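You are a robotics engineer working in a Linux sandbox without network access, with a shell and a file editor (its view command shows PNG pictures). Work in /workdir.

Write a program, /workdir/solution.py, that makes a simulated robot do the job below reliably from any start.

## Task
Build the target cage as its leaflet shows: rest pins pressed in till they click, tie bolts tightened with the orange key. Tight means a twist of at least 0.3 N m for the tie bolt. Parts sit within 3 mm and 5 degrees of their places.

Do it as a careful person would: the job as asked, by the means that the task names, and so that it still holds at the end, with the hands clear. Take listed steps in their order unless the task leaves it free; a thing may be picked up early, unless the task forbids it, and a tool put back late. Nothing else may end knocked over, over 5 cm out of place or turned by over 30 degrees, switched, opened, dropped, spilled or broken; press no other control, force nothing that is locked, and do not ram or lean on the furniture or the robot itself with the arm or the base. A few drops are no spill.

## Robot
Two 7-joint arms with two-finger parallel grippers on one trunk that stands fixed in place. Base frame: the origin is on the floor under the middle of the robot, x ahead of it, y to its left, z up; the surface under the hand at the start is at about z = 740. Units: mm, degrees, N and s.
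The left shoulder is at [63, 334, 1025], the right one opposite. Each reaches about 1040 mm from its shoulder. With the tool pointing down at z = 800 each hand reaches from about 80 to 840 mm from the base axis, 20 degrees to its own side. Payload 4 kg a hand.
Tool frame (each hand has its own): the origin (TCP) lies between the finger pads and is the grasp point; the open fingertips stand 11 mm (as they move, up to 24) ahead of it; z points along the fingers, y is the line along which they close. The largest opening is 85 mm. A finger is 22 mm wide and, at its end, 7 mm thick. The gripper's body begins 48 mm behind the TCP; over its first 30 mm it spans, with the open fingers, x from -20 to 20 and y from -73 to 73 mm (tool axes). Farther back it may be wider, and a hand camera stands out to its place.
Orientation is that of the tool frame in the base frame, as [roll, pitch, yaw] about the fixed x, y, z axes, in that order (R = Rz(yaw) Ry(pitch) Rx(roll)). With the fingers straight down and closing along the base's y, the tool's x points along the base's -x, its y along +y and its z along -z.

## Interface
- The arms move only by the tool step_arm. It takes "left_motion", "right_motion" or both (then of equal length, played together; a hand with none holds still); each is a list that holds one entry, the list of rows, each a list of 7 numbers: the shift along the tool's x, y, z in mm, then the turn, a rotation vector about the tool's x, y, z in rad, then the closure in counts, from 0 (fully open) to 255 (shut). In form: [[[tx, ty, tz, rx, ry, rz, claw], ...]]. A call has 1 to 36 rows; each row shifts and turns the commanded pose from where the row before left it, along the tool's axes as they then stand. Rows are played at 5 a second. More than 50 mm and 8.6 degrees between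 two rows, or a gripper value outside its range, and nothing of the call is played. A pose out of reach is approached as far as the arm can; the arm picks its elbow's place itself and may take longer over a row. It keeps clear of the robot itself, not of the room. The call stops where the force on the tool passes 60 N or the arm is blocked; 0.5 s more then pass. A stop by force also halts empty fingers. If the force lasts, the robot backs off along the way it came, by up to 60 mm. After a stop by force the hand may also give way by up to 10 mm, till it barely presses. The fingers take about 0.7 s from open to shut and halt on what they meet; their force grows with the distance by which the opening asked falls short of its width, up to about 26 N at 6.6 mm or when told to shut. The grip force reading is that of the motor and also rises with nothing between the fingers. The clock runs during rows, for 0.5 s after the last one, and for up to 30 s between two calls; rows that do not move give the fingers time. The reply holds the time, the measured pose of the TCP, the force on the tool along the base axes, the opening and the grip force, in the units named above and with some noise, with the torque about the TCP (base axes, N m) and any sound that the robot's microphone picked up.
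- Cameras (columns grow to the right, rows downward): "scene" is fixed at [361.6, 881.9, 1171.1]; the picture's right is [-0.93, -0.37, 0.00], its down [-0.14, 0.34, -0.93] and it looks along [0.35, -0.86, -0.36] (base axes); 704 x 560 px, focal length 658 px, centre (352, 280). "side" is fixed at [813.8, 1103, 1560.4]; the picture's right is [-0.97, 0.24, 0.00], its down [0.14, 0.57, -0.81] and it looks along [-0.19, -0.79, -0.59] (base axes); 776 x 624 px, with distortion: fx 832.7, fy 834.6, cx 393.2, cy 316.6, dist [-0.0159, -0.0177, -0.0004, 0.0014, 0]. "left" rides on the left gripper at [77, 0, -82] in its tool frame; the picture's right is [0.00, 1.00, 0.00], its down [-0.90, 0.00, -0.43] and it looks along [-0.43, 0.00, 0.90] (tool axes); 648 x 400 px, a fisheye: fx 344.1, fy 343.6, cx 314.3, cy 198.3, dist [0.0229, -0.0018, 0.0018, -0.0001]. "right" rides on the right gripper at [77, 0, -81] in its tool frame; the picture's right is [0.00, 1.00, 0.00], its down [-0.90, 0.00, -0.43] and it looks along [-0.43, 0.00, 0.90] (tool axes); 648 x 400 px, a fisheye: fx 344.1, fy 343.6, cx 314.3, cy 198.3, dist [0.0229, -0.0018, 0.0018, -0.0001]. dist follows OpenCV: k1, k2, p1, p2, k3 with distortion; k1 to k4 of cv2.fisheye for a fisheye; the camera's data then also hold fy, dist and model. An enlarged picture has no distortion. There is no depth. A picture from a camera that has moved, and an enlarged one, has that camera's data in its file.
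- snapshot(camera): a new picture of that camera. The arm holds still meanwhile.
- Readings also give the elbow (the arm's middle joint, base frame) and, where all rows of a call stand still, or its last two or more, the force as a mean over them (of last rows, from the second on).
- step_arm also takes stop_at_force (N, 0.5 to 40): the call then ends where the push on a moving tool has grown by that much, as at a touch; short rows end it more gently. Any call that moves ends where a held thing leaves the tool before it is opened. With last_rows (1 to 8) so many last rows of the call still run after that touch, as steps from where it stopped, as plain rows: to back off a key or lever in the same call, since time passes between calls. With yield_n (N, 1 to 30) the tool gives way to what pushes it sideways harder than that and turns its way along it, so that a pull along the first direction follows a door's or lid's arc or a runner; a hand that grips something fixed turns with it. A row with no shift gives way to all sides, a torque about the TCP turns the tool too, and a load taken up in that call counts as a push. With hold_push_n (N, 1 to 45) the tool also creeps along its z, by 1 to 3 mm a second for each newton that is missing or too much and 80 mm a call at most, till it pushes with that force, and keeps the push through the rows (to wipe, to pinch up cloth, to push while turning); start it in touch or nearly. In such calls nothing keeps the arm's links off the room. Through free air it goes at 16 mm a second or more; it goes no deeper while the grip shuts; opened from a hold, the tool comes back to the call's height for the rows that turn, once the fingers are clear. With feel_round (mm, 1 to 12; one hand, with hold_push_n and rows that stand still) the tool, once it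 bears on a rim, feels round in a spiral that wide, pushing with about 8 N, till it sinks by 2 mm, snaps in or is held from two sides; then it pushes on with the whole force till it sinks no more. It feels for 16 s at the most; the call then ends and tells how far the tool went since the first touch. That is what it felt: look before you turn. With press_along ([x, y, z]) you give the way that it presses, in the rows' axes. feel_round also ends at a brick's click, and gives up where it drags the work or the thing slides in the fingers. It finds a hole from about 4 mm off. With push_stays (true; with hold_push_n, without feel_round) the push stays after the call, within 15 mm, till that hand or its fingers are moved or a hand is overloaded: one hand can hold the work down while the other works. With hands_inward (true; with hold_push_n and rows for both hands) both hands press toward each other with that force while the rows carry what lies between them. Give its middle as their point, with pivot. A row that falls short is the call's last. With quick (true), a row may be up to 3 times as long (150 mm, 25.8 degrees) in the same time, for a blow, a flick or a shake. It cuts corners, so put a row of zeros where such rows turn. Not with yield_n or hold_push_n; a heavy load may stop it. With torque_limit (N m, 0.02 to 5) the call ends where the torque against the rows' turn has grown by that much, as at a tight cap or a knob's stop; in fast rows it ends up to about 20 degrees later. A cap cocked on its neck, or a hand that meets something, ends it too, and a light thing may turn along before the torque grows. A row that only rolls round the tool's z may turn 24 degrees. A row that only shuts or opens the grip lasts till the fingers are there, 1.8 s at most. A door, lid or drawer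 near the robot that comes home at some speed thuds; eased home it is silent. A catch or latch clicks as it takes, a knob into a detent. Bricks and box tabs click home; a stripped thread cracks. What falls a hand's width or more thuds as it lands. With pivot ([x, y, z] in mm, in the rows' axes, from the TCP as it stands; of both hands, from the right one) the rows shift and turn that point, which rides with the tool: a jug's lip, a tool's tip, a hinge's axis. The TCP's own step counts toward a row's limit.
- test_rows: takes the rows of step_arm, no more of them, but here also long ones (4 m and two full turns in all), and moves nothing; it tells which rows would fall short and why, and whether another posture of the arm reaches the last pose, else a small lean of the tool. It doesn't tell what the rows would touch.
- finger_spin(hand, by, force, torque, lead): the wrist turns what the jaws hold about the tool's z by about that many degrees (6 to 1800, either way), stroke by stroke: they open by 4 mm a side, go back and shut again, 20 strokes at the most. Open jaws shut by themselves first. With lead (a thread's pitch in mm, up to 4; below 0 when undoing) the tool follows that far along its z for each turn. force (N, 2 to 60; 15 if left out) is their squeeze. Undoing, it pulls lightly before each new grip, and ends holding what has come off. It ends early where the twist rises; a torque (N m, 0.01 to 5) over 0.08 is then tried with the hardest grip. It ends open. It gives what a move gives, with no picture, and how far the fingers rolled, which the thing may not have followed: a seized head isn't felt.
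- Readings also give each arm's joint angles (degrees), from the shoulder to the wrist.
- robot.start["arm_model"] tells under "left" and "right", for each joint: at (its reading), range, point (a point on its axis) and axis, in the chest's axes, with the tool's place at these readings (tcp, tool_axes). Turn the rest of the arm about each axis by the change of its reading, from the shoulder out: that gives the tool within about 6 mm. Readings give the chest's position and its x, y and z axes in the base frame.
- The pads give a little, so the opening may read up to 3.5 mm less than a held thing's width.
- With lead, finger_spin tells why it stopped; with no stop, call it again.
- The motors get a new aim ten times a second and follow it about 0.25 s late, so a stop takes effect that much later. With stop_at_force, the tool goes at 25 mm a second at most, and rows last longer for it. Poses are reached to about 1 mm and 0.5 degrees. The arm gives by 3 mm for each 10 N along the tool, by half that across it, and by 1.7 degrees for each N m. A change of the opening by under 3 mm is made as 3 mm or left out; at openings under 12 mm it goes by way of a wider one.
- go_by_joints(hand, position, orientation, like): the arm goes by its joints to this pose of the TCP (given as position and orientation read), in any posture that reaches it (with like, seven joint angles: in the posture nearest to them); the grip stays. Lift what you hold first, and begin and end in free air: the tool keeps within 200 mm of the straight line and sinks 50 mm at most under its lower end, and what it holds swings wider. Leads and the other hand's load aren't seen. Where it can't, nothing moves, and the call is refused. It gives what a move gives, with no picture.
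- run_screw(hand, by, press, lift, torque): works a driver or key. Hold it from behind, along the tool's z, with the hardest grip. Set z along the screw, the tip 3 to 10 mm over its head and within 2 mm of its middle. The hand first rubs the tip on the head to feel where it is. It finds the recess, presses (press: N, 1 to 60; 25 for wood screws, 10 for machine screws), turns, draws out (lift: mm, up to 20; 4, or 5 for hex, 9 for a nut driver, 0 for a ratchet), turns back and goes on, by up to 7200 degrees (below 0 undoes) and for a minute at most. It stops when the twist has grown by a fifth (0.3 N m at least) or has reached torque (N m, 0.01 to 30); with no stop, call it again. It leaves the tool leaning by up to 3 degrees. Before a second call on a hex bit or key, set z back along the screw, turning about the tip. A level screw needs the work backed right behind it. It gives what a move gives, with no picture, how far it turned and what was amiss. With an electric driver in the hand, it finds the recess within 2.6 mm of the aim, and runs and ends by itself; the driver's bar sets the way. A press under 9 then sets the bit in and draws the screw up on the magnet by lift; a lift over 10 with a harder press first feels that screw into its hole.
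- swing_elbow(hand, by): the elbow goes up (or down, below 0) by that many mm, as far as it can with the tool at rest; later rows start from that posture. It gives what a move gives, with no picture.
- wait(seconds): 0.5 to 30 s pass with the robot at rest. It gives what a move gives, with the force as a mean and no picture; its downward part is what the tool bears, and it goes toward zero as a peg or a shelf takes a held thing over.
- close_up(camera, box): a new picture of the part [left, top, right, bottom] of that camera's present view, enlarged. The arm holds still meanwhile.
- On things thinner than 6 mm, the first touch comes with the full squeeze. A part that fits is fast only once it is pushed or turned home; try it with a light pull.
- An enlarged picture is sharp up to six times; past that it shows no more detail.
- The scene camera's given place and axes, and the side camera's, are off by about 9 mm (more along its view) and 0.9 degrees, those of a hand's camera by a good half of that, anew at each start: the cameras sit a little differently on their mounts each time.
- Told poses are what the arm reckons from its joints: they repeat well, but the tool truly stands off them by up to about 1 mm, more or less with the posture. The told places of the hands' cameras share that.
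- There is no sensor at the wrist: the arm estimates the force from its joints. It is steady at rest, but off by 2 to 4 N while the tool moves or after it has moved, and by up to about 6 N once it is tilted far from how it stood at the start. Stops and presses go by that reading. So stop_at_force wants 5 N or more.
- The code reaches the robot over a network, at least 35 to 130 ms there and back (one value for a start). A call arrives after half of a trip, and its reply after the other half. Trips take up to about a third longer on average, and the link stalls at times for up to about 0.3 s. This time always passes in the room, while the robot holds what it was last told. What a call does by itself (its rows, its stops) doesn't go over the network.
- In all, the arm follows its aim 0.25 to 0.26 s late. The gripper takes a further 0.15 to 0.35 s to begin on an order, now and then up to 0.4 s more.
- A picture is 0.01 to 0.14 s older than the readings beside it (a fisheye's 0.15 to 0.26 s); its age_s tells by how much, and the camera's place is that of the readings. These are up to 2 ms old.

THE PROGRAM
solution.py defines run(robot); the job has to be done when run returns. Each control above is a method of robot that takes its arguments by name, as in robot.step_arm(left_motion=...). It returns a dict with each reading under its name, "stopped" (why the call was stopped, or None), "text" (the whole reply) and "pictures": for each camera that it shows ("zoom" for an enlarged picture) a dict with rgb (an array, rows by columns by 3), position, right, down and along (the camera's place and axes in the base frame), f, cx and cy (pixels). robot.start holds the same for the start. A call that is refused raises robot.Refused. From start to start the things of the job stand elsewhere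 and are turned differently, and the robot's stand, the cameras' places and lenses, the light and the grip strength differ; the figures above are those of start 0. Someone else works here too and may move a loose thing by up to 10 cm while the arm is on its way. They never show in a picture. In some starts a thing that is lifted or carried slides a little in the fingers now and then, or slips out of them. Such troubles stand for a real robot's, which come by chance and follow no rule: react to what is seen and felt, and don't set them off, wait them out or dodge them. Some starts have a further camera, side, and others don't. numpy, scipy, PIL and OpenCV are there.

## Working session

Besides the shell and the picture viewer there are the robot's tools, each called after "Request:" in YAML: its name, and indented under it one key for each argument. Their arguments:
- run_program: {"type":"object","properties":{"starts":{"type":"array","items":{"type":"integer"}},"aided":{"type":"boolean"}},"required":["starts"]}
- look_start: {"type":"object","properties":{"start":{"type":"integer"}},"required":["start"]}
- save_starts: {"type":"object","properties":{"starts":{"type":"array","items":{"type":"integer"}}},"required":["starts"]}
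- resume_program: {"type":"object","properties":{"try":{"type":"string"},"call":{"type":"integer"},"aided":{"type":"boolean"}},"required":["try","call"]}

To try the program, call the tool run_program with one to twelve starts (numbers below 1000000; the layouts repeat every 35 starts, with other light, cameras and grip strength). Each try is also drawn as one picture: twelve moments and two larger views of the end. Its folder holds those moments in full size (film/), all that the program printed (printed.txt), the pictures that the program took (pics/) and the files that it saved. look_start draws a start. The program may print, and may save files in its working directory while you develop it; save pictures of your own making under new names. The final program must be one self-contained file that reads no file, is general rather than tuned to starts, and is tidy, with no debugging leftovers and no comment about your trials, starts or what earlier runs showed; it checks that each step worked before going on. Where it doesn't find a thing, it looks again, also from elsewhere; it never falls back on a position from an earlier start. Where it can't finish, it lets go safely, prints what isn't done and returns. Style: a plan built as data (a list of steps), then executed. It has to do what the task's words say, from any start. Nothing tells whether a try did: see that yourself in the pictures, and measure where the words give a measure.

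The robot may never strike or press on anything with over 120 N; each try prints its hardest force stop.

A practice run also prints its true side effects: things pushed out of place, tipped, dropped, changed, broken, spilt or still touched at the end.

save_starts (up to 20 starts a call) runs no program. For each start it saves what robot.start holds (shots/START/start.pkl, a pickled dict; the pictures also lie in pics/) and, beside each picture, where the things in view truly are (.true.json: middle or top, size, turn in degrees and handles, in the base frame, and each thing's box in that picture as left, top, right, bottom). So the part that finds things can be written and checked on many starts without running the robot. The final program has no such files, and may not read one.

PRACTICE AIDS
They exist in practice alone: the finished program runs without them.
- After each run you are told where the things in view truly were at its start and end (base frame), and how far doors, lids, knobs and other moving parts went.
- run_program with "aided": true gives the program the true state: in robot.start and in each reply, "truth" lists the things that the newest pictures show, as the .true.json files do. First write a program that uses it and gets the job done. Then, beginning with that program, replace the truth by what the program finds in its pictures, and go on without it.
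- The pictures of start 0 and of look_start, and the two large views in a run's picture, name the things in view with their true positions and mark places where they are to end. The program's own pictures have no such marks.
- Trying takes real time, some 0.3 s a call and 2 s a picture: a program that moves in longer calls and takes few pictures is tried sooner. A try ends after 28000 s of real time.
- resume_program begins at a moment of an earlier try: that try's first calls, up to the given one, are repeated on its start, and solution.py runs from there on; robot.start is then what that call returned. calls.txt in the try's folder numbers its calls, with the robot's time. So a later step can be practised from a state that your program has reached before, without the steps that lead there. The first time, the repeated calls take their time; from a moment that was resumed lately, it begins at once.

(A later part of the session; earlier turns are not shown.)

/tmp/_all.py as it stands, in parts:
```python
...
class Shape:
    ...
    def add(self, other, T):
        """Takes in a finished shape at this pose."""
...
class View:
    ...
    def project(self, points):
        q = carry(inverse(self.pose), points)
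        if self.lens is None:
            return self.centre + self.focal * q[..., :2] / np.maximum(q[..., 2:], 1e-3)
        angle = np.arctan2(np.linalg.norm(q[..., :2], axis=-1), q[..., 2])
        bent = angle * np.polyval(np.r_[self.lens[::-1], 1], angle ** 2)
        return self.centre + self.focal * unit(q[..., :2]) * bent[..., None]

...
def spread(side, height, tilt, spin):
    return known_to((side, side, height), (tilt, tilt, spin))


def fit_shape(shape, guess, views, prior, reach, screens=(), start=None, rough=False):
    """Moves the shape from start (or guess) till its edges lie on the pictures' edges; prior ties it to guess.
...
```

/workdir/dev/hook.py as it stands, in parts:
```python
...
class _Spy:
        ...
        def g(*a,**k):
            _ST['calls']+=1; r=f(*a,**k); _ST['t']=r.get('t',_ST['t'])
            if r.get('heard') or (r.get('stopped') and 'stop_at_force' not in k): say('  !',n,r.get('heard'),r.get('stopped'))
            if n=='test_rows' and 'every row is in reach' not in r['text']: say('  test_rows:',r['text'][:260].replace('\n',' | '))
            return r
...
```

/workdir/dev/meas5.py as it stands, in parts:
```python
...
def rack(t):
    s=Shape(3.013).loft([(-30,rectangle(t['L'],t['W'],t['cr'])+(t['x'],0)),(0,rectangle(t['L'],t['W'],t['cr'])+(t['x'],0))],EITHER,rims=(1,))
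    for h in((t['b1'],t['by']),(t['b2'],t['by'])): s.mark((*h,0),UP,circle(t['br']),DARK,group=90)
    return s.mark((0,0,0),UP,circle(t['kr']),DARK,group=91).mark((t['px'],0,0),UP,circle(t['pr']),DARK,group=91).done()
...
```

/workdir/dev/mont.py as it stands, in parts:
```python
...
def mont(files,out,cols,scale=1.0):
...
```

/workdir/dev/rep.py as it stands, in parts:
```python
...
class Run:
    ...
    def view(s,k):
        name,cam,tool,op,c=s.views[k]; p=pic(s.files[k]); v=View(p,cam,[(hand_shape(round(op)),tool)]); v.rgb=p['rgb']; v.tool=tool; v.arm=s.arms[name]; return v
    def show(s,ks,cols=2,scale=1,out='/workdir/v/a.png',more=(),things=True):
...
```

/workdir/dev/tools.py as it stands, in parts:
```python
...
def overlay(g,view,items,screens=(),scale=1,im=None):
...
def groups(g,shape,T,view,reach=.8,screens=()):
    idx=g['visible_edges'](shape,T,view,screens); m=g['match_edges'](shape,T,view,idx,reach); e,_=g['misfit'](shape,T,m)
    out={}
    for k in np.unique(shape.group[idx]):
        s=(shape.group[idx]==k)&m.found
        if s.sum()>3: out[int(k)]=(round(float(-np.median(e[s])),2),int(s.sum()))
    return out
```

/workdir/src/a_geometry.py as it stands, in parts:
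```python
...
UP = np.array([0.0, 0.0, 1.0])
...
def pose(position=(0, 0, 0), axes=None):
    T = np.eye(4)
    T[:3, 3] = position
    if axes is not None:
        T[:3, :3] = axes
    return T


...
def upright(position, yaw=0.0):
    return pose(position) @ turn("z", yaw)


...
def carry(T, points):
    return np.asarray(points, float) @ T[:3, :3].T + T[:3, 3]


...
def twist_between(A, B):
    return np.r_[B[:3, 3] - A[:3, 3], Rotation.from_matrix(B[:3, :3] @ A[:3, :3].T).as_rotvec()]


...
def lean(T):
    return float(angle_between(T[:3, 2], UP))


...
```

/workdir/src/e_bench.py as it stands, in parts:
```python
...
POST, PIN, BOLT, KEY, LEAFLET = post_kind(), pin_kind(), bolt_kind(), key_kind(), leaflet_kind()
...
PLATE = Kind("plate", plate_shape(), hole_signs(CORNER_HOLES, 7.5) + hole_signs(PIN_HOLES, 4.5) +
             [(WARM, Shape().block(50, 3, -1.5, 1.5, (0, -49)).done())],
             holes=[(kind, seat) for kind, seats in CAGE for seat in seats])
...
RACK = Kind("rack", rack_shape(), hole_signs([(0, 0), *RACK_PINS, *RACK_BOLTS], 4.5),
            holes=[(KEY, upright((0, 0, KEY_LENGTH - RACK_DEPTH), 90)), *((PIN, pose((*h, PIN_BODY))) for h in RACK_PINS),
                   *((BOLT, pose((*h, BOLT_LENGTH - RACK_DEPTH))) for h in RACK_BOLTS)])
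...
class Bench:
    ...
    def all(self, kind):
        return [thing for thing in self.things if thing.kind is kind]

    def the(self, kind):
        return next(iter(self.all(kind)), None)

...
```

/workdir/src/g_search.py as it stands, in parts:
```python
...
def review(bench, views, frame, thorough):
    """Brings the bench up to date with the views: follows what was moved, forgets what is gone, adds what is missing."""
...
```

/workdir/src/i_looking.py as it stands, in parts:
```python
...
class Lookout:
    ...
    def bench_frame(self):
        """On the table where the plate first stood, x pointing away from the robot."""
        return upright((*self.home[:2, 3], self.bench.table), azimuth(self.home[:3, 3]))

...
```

Request:
run_program:
  starts: [1]

```text
start 1: the program ran to its end; ended at 885 s after 657 calls; force stops 0; side effects: none; picture: runs/017_start1/film.png
truly, at the start (base frame, mm): cage base plate middle [715.0, 14.0, 747.0], turned -90.0 degrees; hexagon post middle [561.0, 127.0, 770.0], turned -83.0 degrees; hexagon post middle [560.0, 16.0, 770.0], turned 142.0 degrees; hexagon post middle [477.0, 246.0, 770.0], turned 73.0 degrees; hexagon post middle [419.0, -66.0, 770.0], turned 8.0 degrees; hexagon post middle [539.0, 295.0, 770.0], turned -53.0 degrees; hexagon post middle [831.0, 260.0, 770.0], turned 93.0 degrees; hexagon post middle [485.0, 293.0, 770.0], turned 73.0 degrees; hexagon post middle [438.0, 158.0, 770.0], turned 154.0 degrees; long cage bar middle [460.0, 20.0, 748.0], turned -90.0 degrees; short cage bar middle [459.0, -156.0, 748.0], turned -81.0 degrees; long cage bar middle [512.0, 55.0, 748.0], turned -92.0 degrees; short cage bar middle [627.0, 48.0, 748.0], turned -85.0 degrees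; tie bolt middle [687.0, -197.0, 814.0], turned -90.0 degrees; tie bolt middle [687.0, -261.0, 814.0], turned -90.0 degrees; tie bolt middle [747.0, -197.0, 814.0], turned -90.0 degrees
truly, at the end (base frame, mm): cage base plate middle [710.0, 17.0, 747.0], turned -89.0 degrees; hexagon post middle [561.0, 127.0, 770.0], turned -83.0 degrees; hexagon post middle [560.0, 16.0, 770.0], turned 142.0 degrees; hexagon post middle [477.0, 246.0, 770.0], turned 73.0 degrees; hexagon post middle [419.0, -66.0, 770.0], turned 8.0 degrees; hexagon post middle [539.0, 295.0, 770.0], turned -53.0 degrees; hexagon post middle [831.0, 260.0, 770.0], turned 93.0 degrees; hexagon post middle [485.0, 293.0, 770.0], turned 73.0 degrees; hexagon post middle [438.0, 158.0, 770.0], turned 154.0 degrees; long cage bar middle [460.0, 20.0, 748.0], turned -90.0 degrees; short cage bar middle [459.0, -156.0, 748.0], turned -81.0 degrees; long cage bar middle [512.0, 55.0, 748.0], turned -92.0 degrees; short cage bar middle [627.0, 48.0, 748.0], turned -85.0 degrees; tie bolt middle [687.0, -197.0, 814.0], turned -90.0 degrees; tie bolt middle [687.0, -261.0, 814.0], turned -90.0 degrees; tie bolt middle [747.0, -197.0, 814.0], turned -90.0 degrees
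[ 413|  55|t268|c169|v37] TROUBLE the rest pin does not go into its place
[ 603|  61|t371|c247|v54] TROUBLE the rest pin does not go into its place
[ 912|  72|t544|c377|v79] TROUBLE the rest pin does not go into its place
[1105|  77|t652|c462|v96] TROUBLE the rest pin does not go into its place
[1281|  83|t758|c546|v113] TROUBLE the rest pin does not go into its place
[1465|  89|t859|c629|v130] TROUBLE the rest pin does not go into its place
[1516|  92|t885|c657|v138] GIVE UP too many
[1516|  92|t885|c657|v138] end
```

```bash
cd /workdir; grep -v sight runs/017_start1/log.txt | cut -c1-200 | head -48
```

```text
[  35|   3|t25|c17|v4] seat right [-0.2, 2.4, -1.5] [0.48, -0.16, -0.15] plate [714.2, 14.9, 753.3] -90.1 0.1 off [0.0, 0.0, 0.0] [0.5, 0.4, 0.9, 0.4, 0.3]
[  61|   5|t43|c34|v9] seat left [3.2, 0.8, 0.6] [-0.04, 0.4, 0.01] plate [715.0, 13.0, 754.6] -90.7 0.04 off [0.0, 0.0, 0.0] [0.3, 0.4, 0.4, 0.3, 0.3]
[ 125|  19|t80|c66|v19] review 10 False {'rest pin': 1}
[ 126|  20|t80|c66|v19] check tie bolt [687.5, -259.61, 884.95] 0.9 0.38
[ 126|  20|t80|c66|v19] check tie bolt [747.45, -259.12, 884.84] 0.94 0.5
[ 126|  20|t80|c66|v19] check tie bolt [686.62, -195.67, 884.66] 0.92 0.24
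[ 126|  20|t80|c66|v19] check tie bolt [746.96, -195.76, 884.43] 0.8 0.33
[ 126|  20|t80|c66|v19] check key [607.53, -228.23, 829.64] 0.9 0.31
[ 126|  20|t80|c66|v19] check rest pin [536.47, -184.86, 803.04] 1.0 1.01
[ 126|  21|t80|c66|v19] check rest pin [537.98, -272.96, 802.28] 0.99 0.08
[ 127|  21|t80|c66|v19] check post [558.97, 17.73, 769.04] 0.94 0.23
[ 127|  21|t80|c66|v19] check post [416.75, -63.42, 769.03] 0.85 0.31
[ 127|  21|t80|c66|v19] check post [560.37, 128.74, 768.85] 0.93 0.09
[ 127|  21|t80|c66|v19] check post [477.62, 249.97, 767.58] 0.94 0.39
[ 127|  21|t80|c66|v19] check post [540.8, 297.2, 767.51] 0.69 0.12
[ 127|  21|t80|c66|v19] check post [832.59, 260.69, 767.03] 0.94 0.79
[ 127|  21|t80|c66|v19] check post [436.21, 160.95, 766.18] 0.88 0.38
[ 127|  21|t80|c66|v19] check post [486.04, 296.12, 766.17] 0.68 0.05
[ 127|  21|t80|c66|v19] check short bar [459.4, -152.76, 747.58] 0.83 0.36
[ 127|  21|t80|c66|v19] check long bar [459.54, 22.75, 747.53] 0.92 0.26
[ 128|  22|t80|c66|v19] check long bar [511.0, 56.69, 746.73] 0.89 0.07
[ 128|  22|t80|c66|v19] check short bar [626.78, 48.76, 745.82] 0.93 0.06
[ 136|  30|t80|c66|v19] review 10 True {'rest pin': 1}
[ 176|  31|t123|c77|v22] check tie bolt [687.49, -259.59, 884.95] 0.9 0.38
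[ 176|  31|t123|c77|v22] check tie bolt [747.44, -259.1, 884.84] 0.94 0.5
[ 176|  32|t123|c77|v22] check tie bolt [686.62, -195.65, 884.66] 0.74 0.23
[ 176|  32|t123|c77|v22] check tie bolt [746.96, -195.74, 884.43] 0.8 0.35
[ 176|  32|t123|c77|v22] check key [607.53, -228.21, 829.64] 0.9 0.3
[ 176|  32|t123|c77|v22] check rest pin [536.47, -184.84, 803.04] 1.0 1.01
[ 176|  32|t123|c77|v22] check rest pin [537.97, -272.95, 802.28] 0.99 0.08
[ 176|  32|t123|c77|v22] check post [558.97, 17.73, 769.04] 0.94 0.23
[ 176|  32|t123|c77|v22] check post [416.75, -63.42, 769.03] 0.85 0.31
[ 176|  32|t123|c77|v22] check post [560.37, 128.74, 768.85] 0.93 0.09
[ 177|  32|t123|c77|v22] check post [477.62, 249.97, 767.58] 0.93 1.23
[ 177|  33|t123|c77|v22] check post [540.8, 297.2, 767.51] 0.83 0.96
[ 177|  33|t123|c77|v22] check post [832.59, 260.69, 767.03] 0.94 1.42
[ 177|  33|t123|c77|v22] check post [436.21, 160.95, 766.18] 0.91 1.14
[ 177|  33|t123|c77|v22] check post [486.04, 296.12, 766.17] 0.91 1.34
[ 177|  33|t123|c77|v22] check short bar [459.4, -152.76, 747.58] 0.83 0.36
[ 177|  33|t123|c77|v22] check long bar [459.54, 22.75, 747.53] 0.92 0.26
[ 177|  33|t123|c77|v22] check long bar [511.0, 56.69, 746.73] 0.89 0.07
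[ 177|  33|t123|c77|v22] check short bar [626.78, 48.76, 745.82] 0.93 0.06
[ 192|  48|t123|c77|v22] review 13 True {'rest pin': 1}
[ 221|  49|t153|c88|v25] check tie bolt [687.31, -259.7, 884.95] 0.86 1.09
[ 221|  49|t153|c88|v25] check tie bolt [747.26, -259.23, 884.84] 0.88 0.54
[ 221|  49|t153|c88|v25] check tie bolt [686.46, -195.76, 884.66] 0.9 0.46
[ 221|  49|t153|c88|v25] check tie bolt [746.79, -195.87, 884.43] 0.89 0.16
[ 221|  49|t153|c88|v25] check key [607.36, -228.3, 829.64] 0.92 0.09
```

```bash
cd /workdir && grep -v -E "sight|check" runs/017_start1/log.txt | cut -c1-170 | sed -n 6,52p
```

```text
[ 222|  51|t153|c88|v25] review 16 True {}
[ 224|  51|t153|c89|v25]   test_rows: right hand would fall short: row 6, 7, 8 (row 6: joint 1 at its end (1 is at the shoulder); short by 33.0 mm and 4.0 degrees; anothe
[ 225|  51|t153|c90|v25]   test_rows: right hand would fall short: row 6, 7, 8 (row 6: joint 1 at its end (1 is at the shoulder); short by 32.0 mm and 6.0 degrees; anothe
[ 225|  51|t153|c91|v25]   test_rows: right hand would fall short: row 7, 8 (row 7: joint 1 at its end (1 is at the shoulder); short by 17.0 mm and 2.0 degrees; another p
[ 226|  51|t153|c92|v25]   test_rows: right hand would fall short: row 7, 8, 9 (row 7: joint 1 at its end (1 is at the shoulder); short by 34.0 mm and 4.0 degrees; anothe
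[ 227|  51|t153|c93|v25]   test_rows: right hand would fall short: row 6, 7, 8 (row 6: joint 1 at its end (1 is at the shoulder); short by 3.0 mm and 0.0 degrees; another
[ 238|  52|t164|c99|v27] seat right [-0.2, 0.1, 0.1] [0.02, 0.03, -0.0] plate [714.5, 14.8, 753.8] -90.0 0.07 off [0.0, 0.0, 0.0] [0.4, 0.2]
[ 259|  53|t180|c110|v30] seat left [0.2, -0.3, -0.0] [-0.04, -0.01, -0.12] plate [713.8, 15.2, 753.1] -90.6 0.03 off [-0.8, 1.9, -1.3] [0.4, 0.5, 0.5]
[ 259|  53|t180|c110|v30] STEP rest pin [0.0, 16.0, 33.0]
[ 266|  54|t185|c114|v31] take rest pin left 20.0 0.83 53 [-0.07, -0.15, 0.17, -0.63, -0.04, 0.19]
[ 272|  54|t191|c117|v31] grip 14.5 [-0.54, 0.26, -0.93]
[ 283|  54|t196|c121|v32] load rest pin 0.91 49 [0.64, 0.16, 0.43, -0.17, 0.31, -0.06]
[ 284|  54|t196|c122|v33] holder plate 0.99 182 [0.15, 0.46, 0.22] -90.61 0.07
[ 294|  54|t202|c125|v33] lower (0, 0) 10.0 4.93 4.43 [-0.13, -0.13] [-6.2, 1.5, 7.8] 
[ 305|  54|t207|c128|v33] lower (1.2, 0) 10.0 5.73 4.93 [1.14, -0.11] [-4.2, 0.4, 6.5] 
[ 314|  54|t212|c131|v33] lower (-1.2, 0) 10.0 4.83 4.73 [-0.1, 0.26] [-2.7, 0.0, 7.1] 
[ 321|  54|t215|c133|v33] lower (0, 1.2) 10.0 10.03 10.03 [1.26, 0.04] [-2.3, 1.4, 0.0] 
[ 326|  54|t218|c135|v33] lower (0, -1.2) 10.0 10.03 10.03 [-0.12, -0.39] [-1.0, 0.8, 0.2] 
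[ 332|  54|t221|c138|v34] load rest pin 0.93 50 [0.11, 0.09, -0.39, -0.25, 0.94, -0.09]
[ 333|  54|t221|c139|v35] holder plate 1.0 188 [-0.6, 0.75, 0.15] -90.29 0.05
[ 338|  54|t225|c141|v35] lower (0, 0) 10.0 7.82 7.82 [0.3, -0.67] [-0.6, 0.5, 1.1] 
[ 342|  54|t228|c143|v35] lower (1.2, 0) 10.0 8.02 8.02 [-0.23, -0.06] [-0.3, 0.4, -0.7] 
[ 350|  54|t233|c146|v35] lower (-1.2, 0) 10.0 6.42 5.12 [-0.07, -0.38] [-4.0, 0.1, 7.8] 
[ 358|  54|t238|c149|v35] lower (0, 1.2) 10.0 6.12 5.32 [0.49, -0.91] [-7.3, -1.3, 5.4] 
[ 364|  55|t241|c151|v35] lower (0, -1.2) 10.0 10.02 10.02 [-0.79, -0.54] [-1.5, 0.0, 0.0] 
[ 370|  55|t243|c154|v36] load rest pin 0.85 49 [-0.09, -0.01, -0.45, 0.11, 1.23, 0.04]
[ 371|  55|t243|c155|v37] holder plate 1.0 197 [-0.18, 0.24, 0.13] -90.12 0.06
[ 380|  55|t249|c158|v37] lower (0, 0) 10.0 6.11 5.01 [0.16, -0.02] [-3.0, -0.6, 7.5] 
[ 388|  55|t254|c161|v37] lower (1.2, 0) 10.0 5.91 5.11 [0.73, -0.72] [-2.7, 0.8, 7.1] 
[ 393|  55|t258|c163|v37] lower (-1.2, 0) 10.0 9.61 9.61 [0.4, -0.13] [-2.1, -0.7, -0.4] 
[ 399|  55|t261|c165|v37] lower (0, 1.2) 10.0 9.51 9.51 [0.36, 0.24] [-2.9, -0.8, -0.5] 
[ 409|  55|t266|c168|v37] lower (0, -1.2) 10.0 5.31 4.41 [0.87, 0.52] [-3.1, 3.3, 8.3] 
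[ 413|  55|t268|c169|v37] TROUBLE the rest pin does not go into its place
[ 420|  55|t272|c172|v38] load rest pin 0.89 49 [-0.06, 0.02, -0.5, -0.0, -0.43, -0.0]
[ 422|  55|t272|c173|v39] holder rack 0.73 474 [-0.75, -1.41, 0.41] -0.13 0.03
[ 430|  55|t276|c175|v39] lower (0, 0) 10.0 0.52 0.52 [0.35, -0.14] [-3.9, -0.5, 4.9] 
[ 438|  55|t280|c180|v41] holder rack 0.72 523 [-0.15, 0.18, 0.3] -0.15 0.04
[ 438|  56|t280|c180|v41] inspect rest pin 0.96 60 [0.11, -0.92, 4.61, 0.79, 0.33, 0.03]
[ 462|  58|t294|c192|v45] review 4 False {}
[ 462|  58|t294|c192|v45] STEP rest pin [0.0, 16.0, 33.0]
[ 471|  59|t301|c196|v46] take rest pin left 20.0 0.92 52 [-0.24, 0.99, 0.19, -0.1, -0.1, 0.23]
[ 477|  59|t306|c199|v46] grip 14.7 [-0.27, 0.48, -0.56]
[ 486|  60|t311|c203|v47] load rest pin 0.86 48 [0.61, 0.03, 0.78, 0.1, -0.28, 0.04]
[ 488|  60|t311|c204|v48] holder plate 0.95 154 [-2.55, 2.41, 0.08] -89.96 0.02
[ 495|  60|t315|c206|v48] lower (0, 0) 10.0 8.62 8.62 [-0.37, -0.27] [-1.4, -1.1, 0.7] 
[ 501|  60|t318|c208|v48] lower (1.2, 0) 10.0 9.72 9.72 [0.69, -0.37] [-1.3, -2.0, 0.5] 
[ 506|  60|t321|c210|v48] lower (-1.2, 0) 10.0 13.32 13.32 [0.37, -0.57] [-0.7, -1.1, -0.4] 
```

```bash
cd /workdir && grep -l snap runs/*/printed.txt; grep -B7 -A1 snap runs/006_start7/printed.txt | cut -c1-230 | head -30; sed -n 122,137p runs/017_start1/calls.txt; grep -n "def line" -A22 dev/base_old.py dev/lib1.py | cut -c1-200 | head -40
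```

```text
runs/007_start7/printed.txt
122 196.1 s close_up
123 197.7 s step_arm
124 200.0 s step_arm
125 201.7 s step_arm
126 203.0 s step_arm
127 205.3 s step_arm
128 207.1 s step_arm
129 208.5 s step_arm
130 210.4 s step_arm
131 212.0 s step_arm
132 213.4 s step_arm
133 215.0 s step_arm
134 216.2 s step_arm
135 218.3 s step_arm
136 219.8 s step_arm
137 221.0 s step_arm
dev/base_old.py:453:    def line(s,h,T,n=None,step=20,hold=0,claw=None,tag='',**kw):
dev/base_old.py-454-        T0=s.aim[h]; tw=twist_between(T0,T)
dev/base_old.py-455-        if claw is not None: s.claw[h]=claw
dev/base_old.py-456-        n=n or max(1,int(np.ceil(max(np.linalg.norm(tw[:3])/step,np.degrees(np.linalg.norm(tw[3:]))/6))))
dev/base_old.py-457-        rows=[];Tk=T0
dev/base_old.py-458-        for k in range(1,n+1):
dev/base_old.py-459-            Tn=twisted(T0,tw*k/n); D=inverse(Tk)@Tn
dev/base_old.py-460-            rows.append([*D[:3,3],*Rotation.from_matrix(D[:3,:3]).as_rotvec(),s.claw[h]]); Tk=Tn
dev/base_old.py-461-        rows+=[[0,0,0,0,0,0,s.claw[h]]]*hold
dev/base_old.py-462-        t0=s.last['t']; s.last=L=s.r.step_arm(**{h+'_motion':[rows]},**kw)
dev/base_old.py-463-        s.rep(h,tag,T,t0)
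dev/base_old.py-464-        s.aim[h]=s.tool(h) if L['stopped'] or 'hold_push_n' in kw or 'yield_n' in kw else Tk
dev/base_old.py-465-        return L
dev/base_old.py-466-    def rep(s,h,tag,T=None,t0=0):
dev/base_old.py-467-        L=s.last; e=twist_between(s.aim[h] if T is None else T,s.tool(h))
dev/base_old.py-468-        extra={k:v for k,v in L.items() if k not in s.r.start and 'stopped' not in k and 'mean' not in k and 'allow' not in k and k!='truth'}
dev/base_old.py-469-        print(tag,L[h+'_position'],'e',np.round(e[:3],1),'F',L.get(h+'_mean force',L[h+'_force']),'M',L[h+'_torque'],'w',L[h+'_grip_width'],L[h+'_finger_force'],(L['stopped'] or ''
dev/base_old.py-470-    def by(s,h,d,**kw): return s.line(h,shifted(s.aim[h],d),**kw)
dev/base_old.py-471-    def grip(s,h,claw,tag='grip'): return s.line(h,s.aim[h],claw=claw,tag=tag)
dev/base_old.py-472-    def hand(s,h,name,P=(0,0,25),size=110): return s.zoomat(h,carry(s.tool(h),P),size,name)
dev/base_old.py-473-    def sync(s,h):
dev/base_old.py-474-        e=twist_between(s.aim[h],s.tool(h))
dev/base_old.py-475-        if np.linalg.norm(e[:3])>1.2 or np.linalg.norm(e[3:])>.008: s.aim[h]=s.tool(h)
--
dev/lib1.py:42:    def line(s,h,T,n=None,step=20,hold=0,claw=None,tag='',**kw):
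dev/lib1.py-43-        T0=s.aim[h]; tw=twist_between(T0,T)
dev/lib1.py-44-        if claw is not None: s.claw[h]=claw
dev/lib1.py-45-        n=n or max(1,int(np.ceil(max(np.linalg.norm(tw[:3])/step,np.degrees(np.linalg.norm(tw[3:]))/6))))
dev/lib1.py-46-        rows=[];Tk=T0
dev/lib1.py-47-        for k in range(1,n+1):
dev/lib1.py-48-            Tn=twisted(T0,tw*k/n); D=inverse(Tk)@Tn
dev/lib1.py-49-            rows.append([*D[:3,3],*Rotation.from_matrix(D[:3,:3]).as_rotvec(),s.claw[h]]); Tk=Tn
dev/lib1.py-50-        rows+=[[0,0,0,0,0,0,s.claw[h]]]*hold
dev/lib1.py-51-        t0=s.last['t']; s.last=L=s.r.step_arm(**{h+'_motion':[rows]},**kw)
dev/lib1.py-52-        s.rep(h,tag,T,t0)
dev/lib1.py-53-        s.aim[h]=s.tool(h) if L['stopped'] or 'hold_push_n' in kw or 'yield_n' in kw else Tk
dev/lib1.py-54-        return L
dev/lib1.py-55-    def rep(s,h,tag,T=None,t0=0):
dev/lib1.py-56-        L=s.last; e=twist_between(s.aim[h] if T is None else T,s.tool(h))
dev/lib1.py-57-        extra={k:v for k,v in L.items() if k not in s.r.start and 'stopped' not in k and 'mean' not in k and 'allow' not in k and k!='truth'}
```

```bash
cd /workdir && grep -B9 -A2 snap runs/007_start7/printed.txt | cut -c1-210 | head -40
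```

```text
in10 [554.3, -3.7, 793.2] e [ 0.3 -0.5  1.1] F [-0.12, -2.46, 3.69] M [-0.05, 0.07, 0.02] w 14.8 43.8   dt 1.1
in11 [554.3, -3.6, 792.3] e [ 0.3 -0.4  1.4] F [-0.55, -2.96, 5.09] M [0.01, 0.07, 0.04] w 14.8 43.5   dt 1.2
in12 [554.3, -3.6, 791.8] e [ 0.3 -0.4  2.1] F [-0.83, -3.13, 5.76] M [-0.01, 0.08, 0.04] w 14.8 44.2   dt 1.1
in13 [554.2, -3.6, 790.4] e [ 0.2 -0.4  1.9] F [-0.81, -3.99, 5.89] M [0.05, 0.12, 0.06] w 14.8 43.5   dt 1.2
in14 [554.2, -3.6, 790.3] e [ 0.2 -0.4  3. ] F [-0.82, -4.05, 6.18] M [0.06, 0.12, 0.05] w 14.8 44.3   dt 1.2
in15 [554.3, -3.6, 789.9] e [ 0.3 -0.4  3.8] F [-1.31, -4.4, 7.62] M [0.05, 0.12, 0.06] w 14.8 44.0   dt 1.1
in16 [554.4, -3.6, 789.5] e [ 0.4 -0.4  4.6] F [-1.71, -4.72, 8.99] M [0.06, 0.14, 0.06] w 14.8 43.5   dt 1.2
in17 [554.4, -3.6, 789.1] e [ 0.4 -0.4  5.4] F [-2.22, -5.07, 10.49] M [0.03, 0.17, 0.06] w 14.8 43.7   dt 1.1
in18 [554.4, -3.6, 788.9] e [ 0.4 -0.4  6.4] F [-2.74, -5.45, 12.07] M [0.03, 0.19, 0.07] w 14.8 43.2   dt 1.2
in19 [554.3, -3.6, 784.8] e [ 0.3 -0.4  3.5] F [-1.45, -5.06, 10.09] M [0.14, 0.18, 0.07] w 14.8 43.8  {'heard': 'snap'} dt 1.1
in20 [554.3, -3.6, 784.8] e [ 0.3 -0.4  4.7] F [-1.65, -5.3, 11.22] M [0.15, 0.19, 0.05] w 14.8 44.2   dt 1.2
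in21 [554.3, -3.6, 784.8] e [ 0.3 -0.4  5.9] F [-2.17, -5.67, 12.77] M [0.12, 0.19, 0.08] w 14.8 43.5   dt 1.1
```

```bash
cd /workdir/dev; cat > t11.py <<'E'
from rep import *
r=Run('017','ck110.pkl'); pins=r.b.all(PIN); rack=r.b.the(RACK); print([p.pose[:3,3].round(1) for p in pins], rack.pose[:3,3])
ims=[]
for k in (31,40,46,32,36,47):
    v=r.view(k)
    if k in (31,40,46):
        T=min((p.pose for p in pins),key=lambda T:np.linalg.norm(v.project(T[:3,3])-v.centre)); T=upright((*T[:2,3],rack.pose[2,3]+33)); pr=spread(3,.05,.3,5)
    else:
        T=upright(carry(v.tool,(0,0,12))+UP*10); pr=spread(3,1,2,5)
    f=fit_shape(PIN.shape,T,[v],pr,5.); g=fit_shape(PIN.shape,f.pose,[v],spread(9,9,2,5),1.)
    print(k,f.merit,f.count,groups(PIN.shape,f.pose,v,screens=v.screens),'free',twist_between(f.pose,g.pose)[:3],'px',np.linalg.norm(v.eye-T[:3,3])/v.focal[0])
    im=overlay(v,[(PIN.shape,f.pose)]); c=v.project(carry(f.pose,(0,0,-15))).astype(int); c=np.clip(c,170,648-170); ims.append(im[c[1]-170:c[1]+170,c[0]-170:c[0]+170])
mont(ims,'/workdir/v/a.png',3,1.2)
E
python3 t11.py
```

```text
[array([ 537.8, -273. ,  802.3]), array([ 536.3, -184.9,  803. ]), array([ 537.1, -228.5,  800.9])] [ 607.24 -228.15  769.34]
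31 0.0 0 {92: (0.08, 5)} free [0. 0. 0.] px 0.09539489919692405
40 0.15 6 {92: (0.0, 6)} free [-0.04 -0.03  0.07] px 0.0937510966801111
46 0.225 9 {92: (-0.0, 9)} free [ 0.02 -0.01  0.22] px 0.09805824339097689
32 0.9484848484848486 52 {0: (0.04, 13), 1: (0.01, 22), 91: (0.2, 4), 92: (-0.0, 18)} free [ 0.48 -0.35  1.26] px 0.08184479460986414
36 0.9752747252747253 55 {0: (0.05, 8), 1: (0.02, 21), 91: (0.07, 8), 92: (0.09, 18)} free [ 0.32 -0.52  1.41] px 0.08283657859389809
47 0.8754027926960258 45 {0: (0.03, 10), 1: (-0.02, 21), 92: (-0.13, 17)} free [-0.69  0.1  -1.86] px 0.08232212066032958
```

View /workdir/v/a.png

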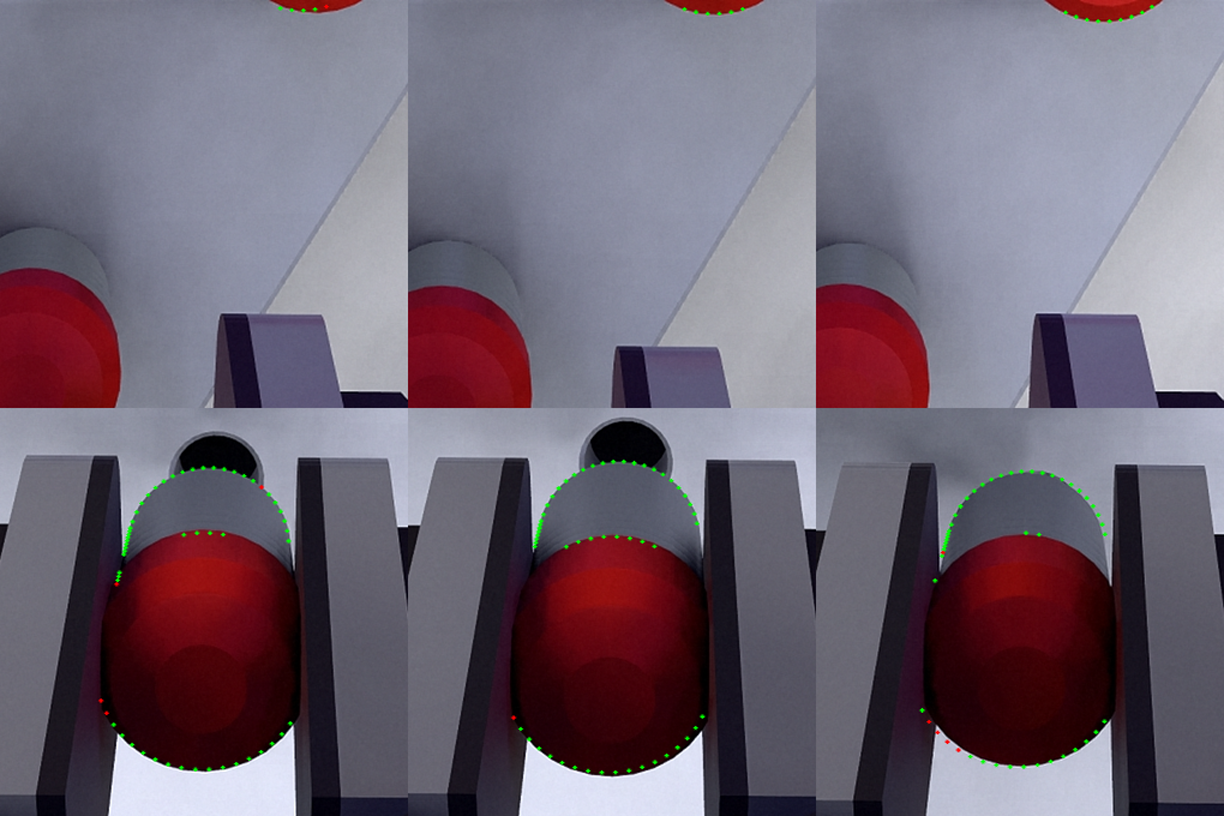

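```bash
cd /workdir/dev; cat > t10.py <<'E'
from rep import *
import rep
r=Run(sys.argv[1]); V=[r.view(k) for k in range(10,20)]
b=Bench(); b.table=r.b.table; b.add(PLATE,r.L.home)
def D(k,*a):
    if isinstance(k,Kind) and (a[2].merit>.3 or k is PIN): s,T,f=a; print(k.name,'%.2f'%s,T[:3,3].round(),round(lean(T)),'->',f.pose[:3,3].round(),round(lean(f.pose)),'m %.2f s %.2f k %.2f'%(f.merit,f.support,f.mark_support),f.count)
rep.DEBUG=D
review(b,V,r.L.bench_frame(),False)
r.b=b; r.show([16,17,18,19],2,1)
E
python3 t10.py 017 | cut -c1-150 | head -12
```

```text
key 0.00 [ 607. -228.  829.] 0 -> [ 608. -228.  830.] 1 m 0.91 s 0.91 k 0.93 268
rest pin 0.00 [ 538. -273.  803.] 0 -> [ 538. -273.  803.] 0 m 1.00 s 1.00 k 1.00 241
rest pin 0.00 [ 537. -229.  803.] 0 -> [ 538. -228.  803.] 1 m 0.63 s 0.65 k 0.58 137
rest pin 0.00 [ 537. -185.  803.] 0 -> [ 537. -185.  803.] 0 m 1.00 s 1.00 k 1.00 226
tie bolt 0.00 [ 688. -260.  885.] 0 -> [ 687. -260.  885.] 1 m 0.91 s 0.91 k 0.90 407
tie bolt 0.00 [ 687. -196.  885.] 0 -> [ 687. -196.  885.] 0 m 0.92 s 0.93 k 0.89 251
tie bolt 0.00 [ 748. -259.  885.] 0 -> [ 747. -259.  885.] 0 m 0.93 s 0.96 k 0.88 399
tie bolt 0.00 [ 747. -195.  885.] 0 -> [ 747. -196.  885.] 0 m 0.79 s 0.77 k 0.82 392
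rest pin 0.00 [702.  50. 787.] 0 -> [702.  50. 787.] 0 m 0.03 s 0.13 k 0.00 13
rest pin 0.00 [702. -18. 787.] 0 -> [702. -18. 787.] 0 m 0.00 s 0.00 k 0.00 0
rest pin 0.00 [730.  16. 787.] 0 -> [730.  16. 787.] 0 m 0.00 s 0.00 k 0.00 0
rest pin 0.49 [671.  58. 747.] 90 -> [671.  58. 747.] 90 m 0.00 s 0.00 k 0.00 0
```

View /workdir/v/a.png

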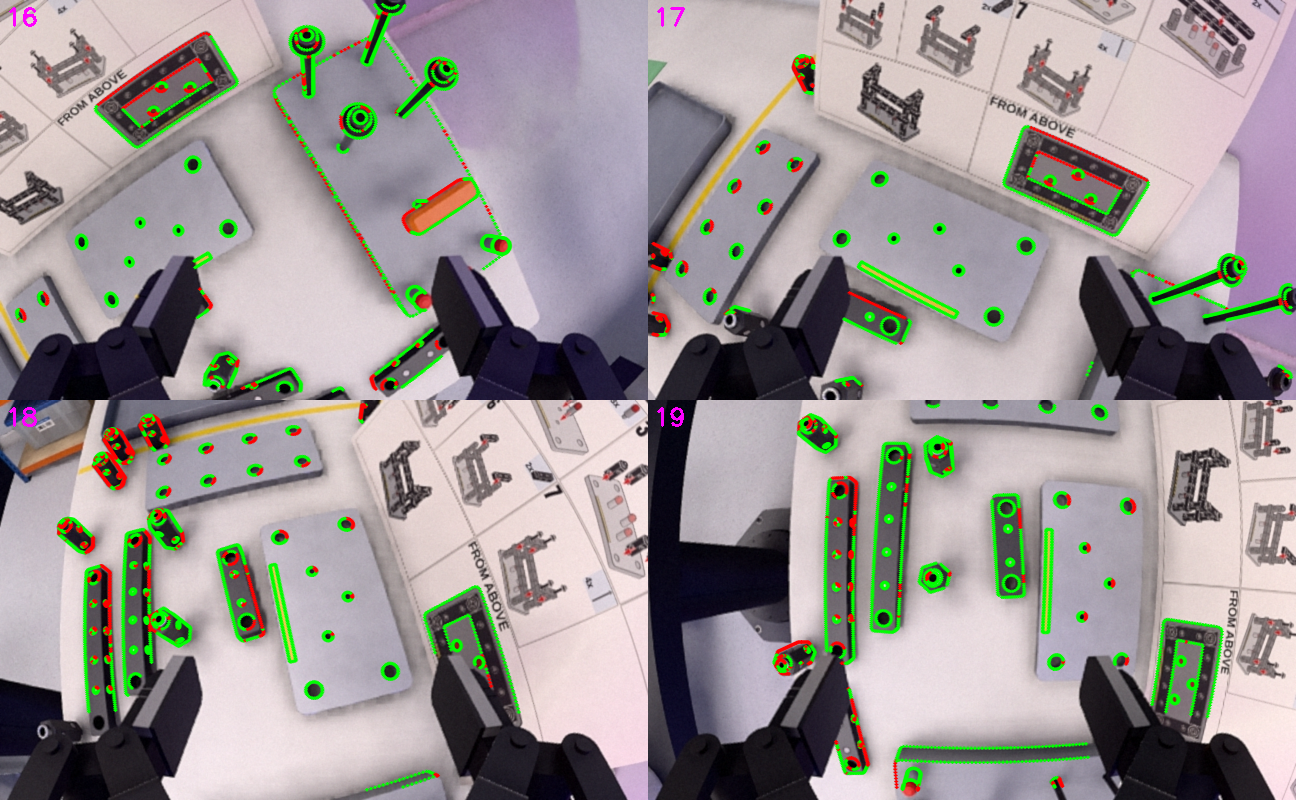

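```bash
cd /workdir; for d in runs/014*; do echo $d $(stat -c %y $d/printed.txt | cut -c12-19) $(stat -c %y $d/solution.py | cut -c12-19) $(tail -1 $d/printed.txt | cut -c1-60); done
```

```text
runs/014_start0 21:49:28 21:48:36 IndexError: list index out of range
runs/014_start10 21:50:38 21:49:47 IndexError: list index out of range
runs/014_start12 21:49:56 21:49:08 IndexError: list index out of range
runs/014_start13 21:50:37 21:49:42 IndexError: list index out of range
runs/014_start17 21:49:28 21:48:36 IndexError: list index out of range
runs/014_start2 21:50:02 21:49:11 IndexError: list index out of range
runs/014_start24 21:49:39 21:48:36 IndexError: list index out of range
runs/014_start26 21:50:42 21:49:45 IndexError: list index out of range
runs/014_start28 21:50:00 21:49:12 IndexError: list index out of range
runs/014_start33 21:50:29 21:49:45 IndexError: list index out of range
runs/014_start34 21:50:01 21:49:10 IndexError: list index out of range
runs/014_start5 21:49:28 21:48:36 IndexError: list index out of range
```

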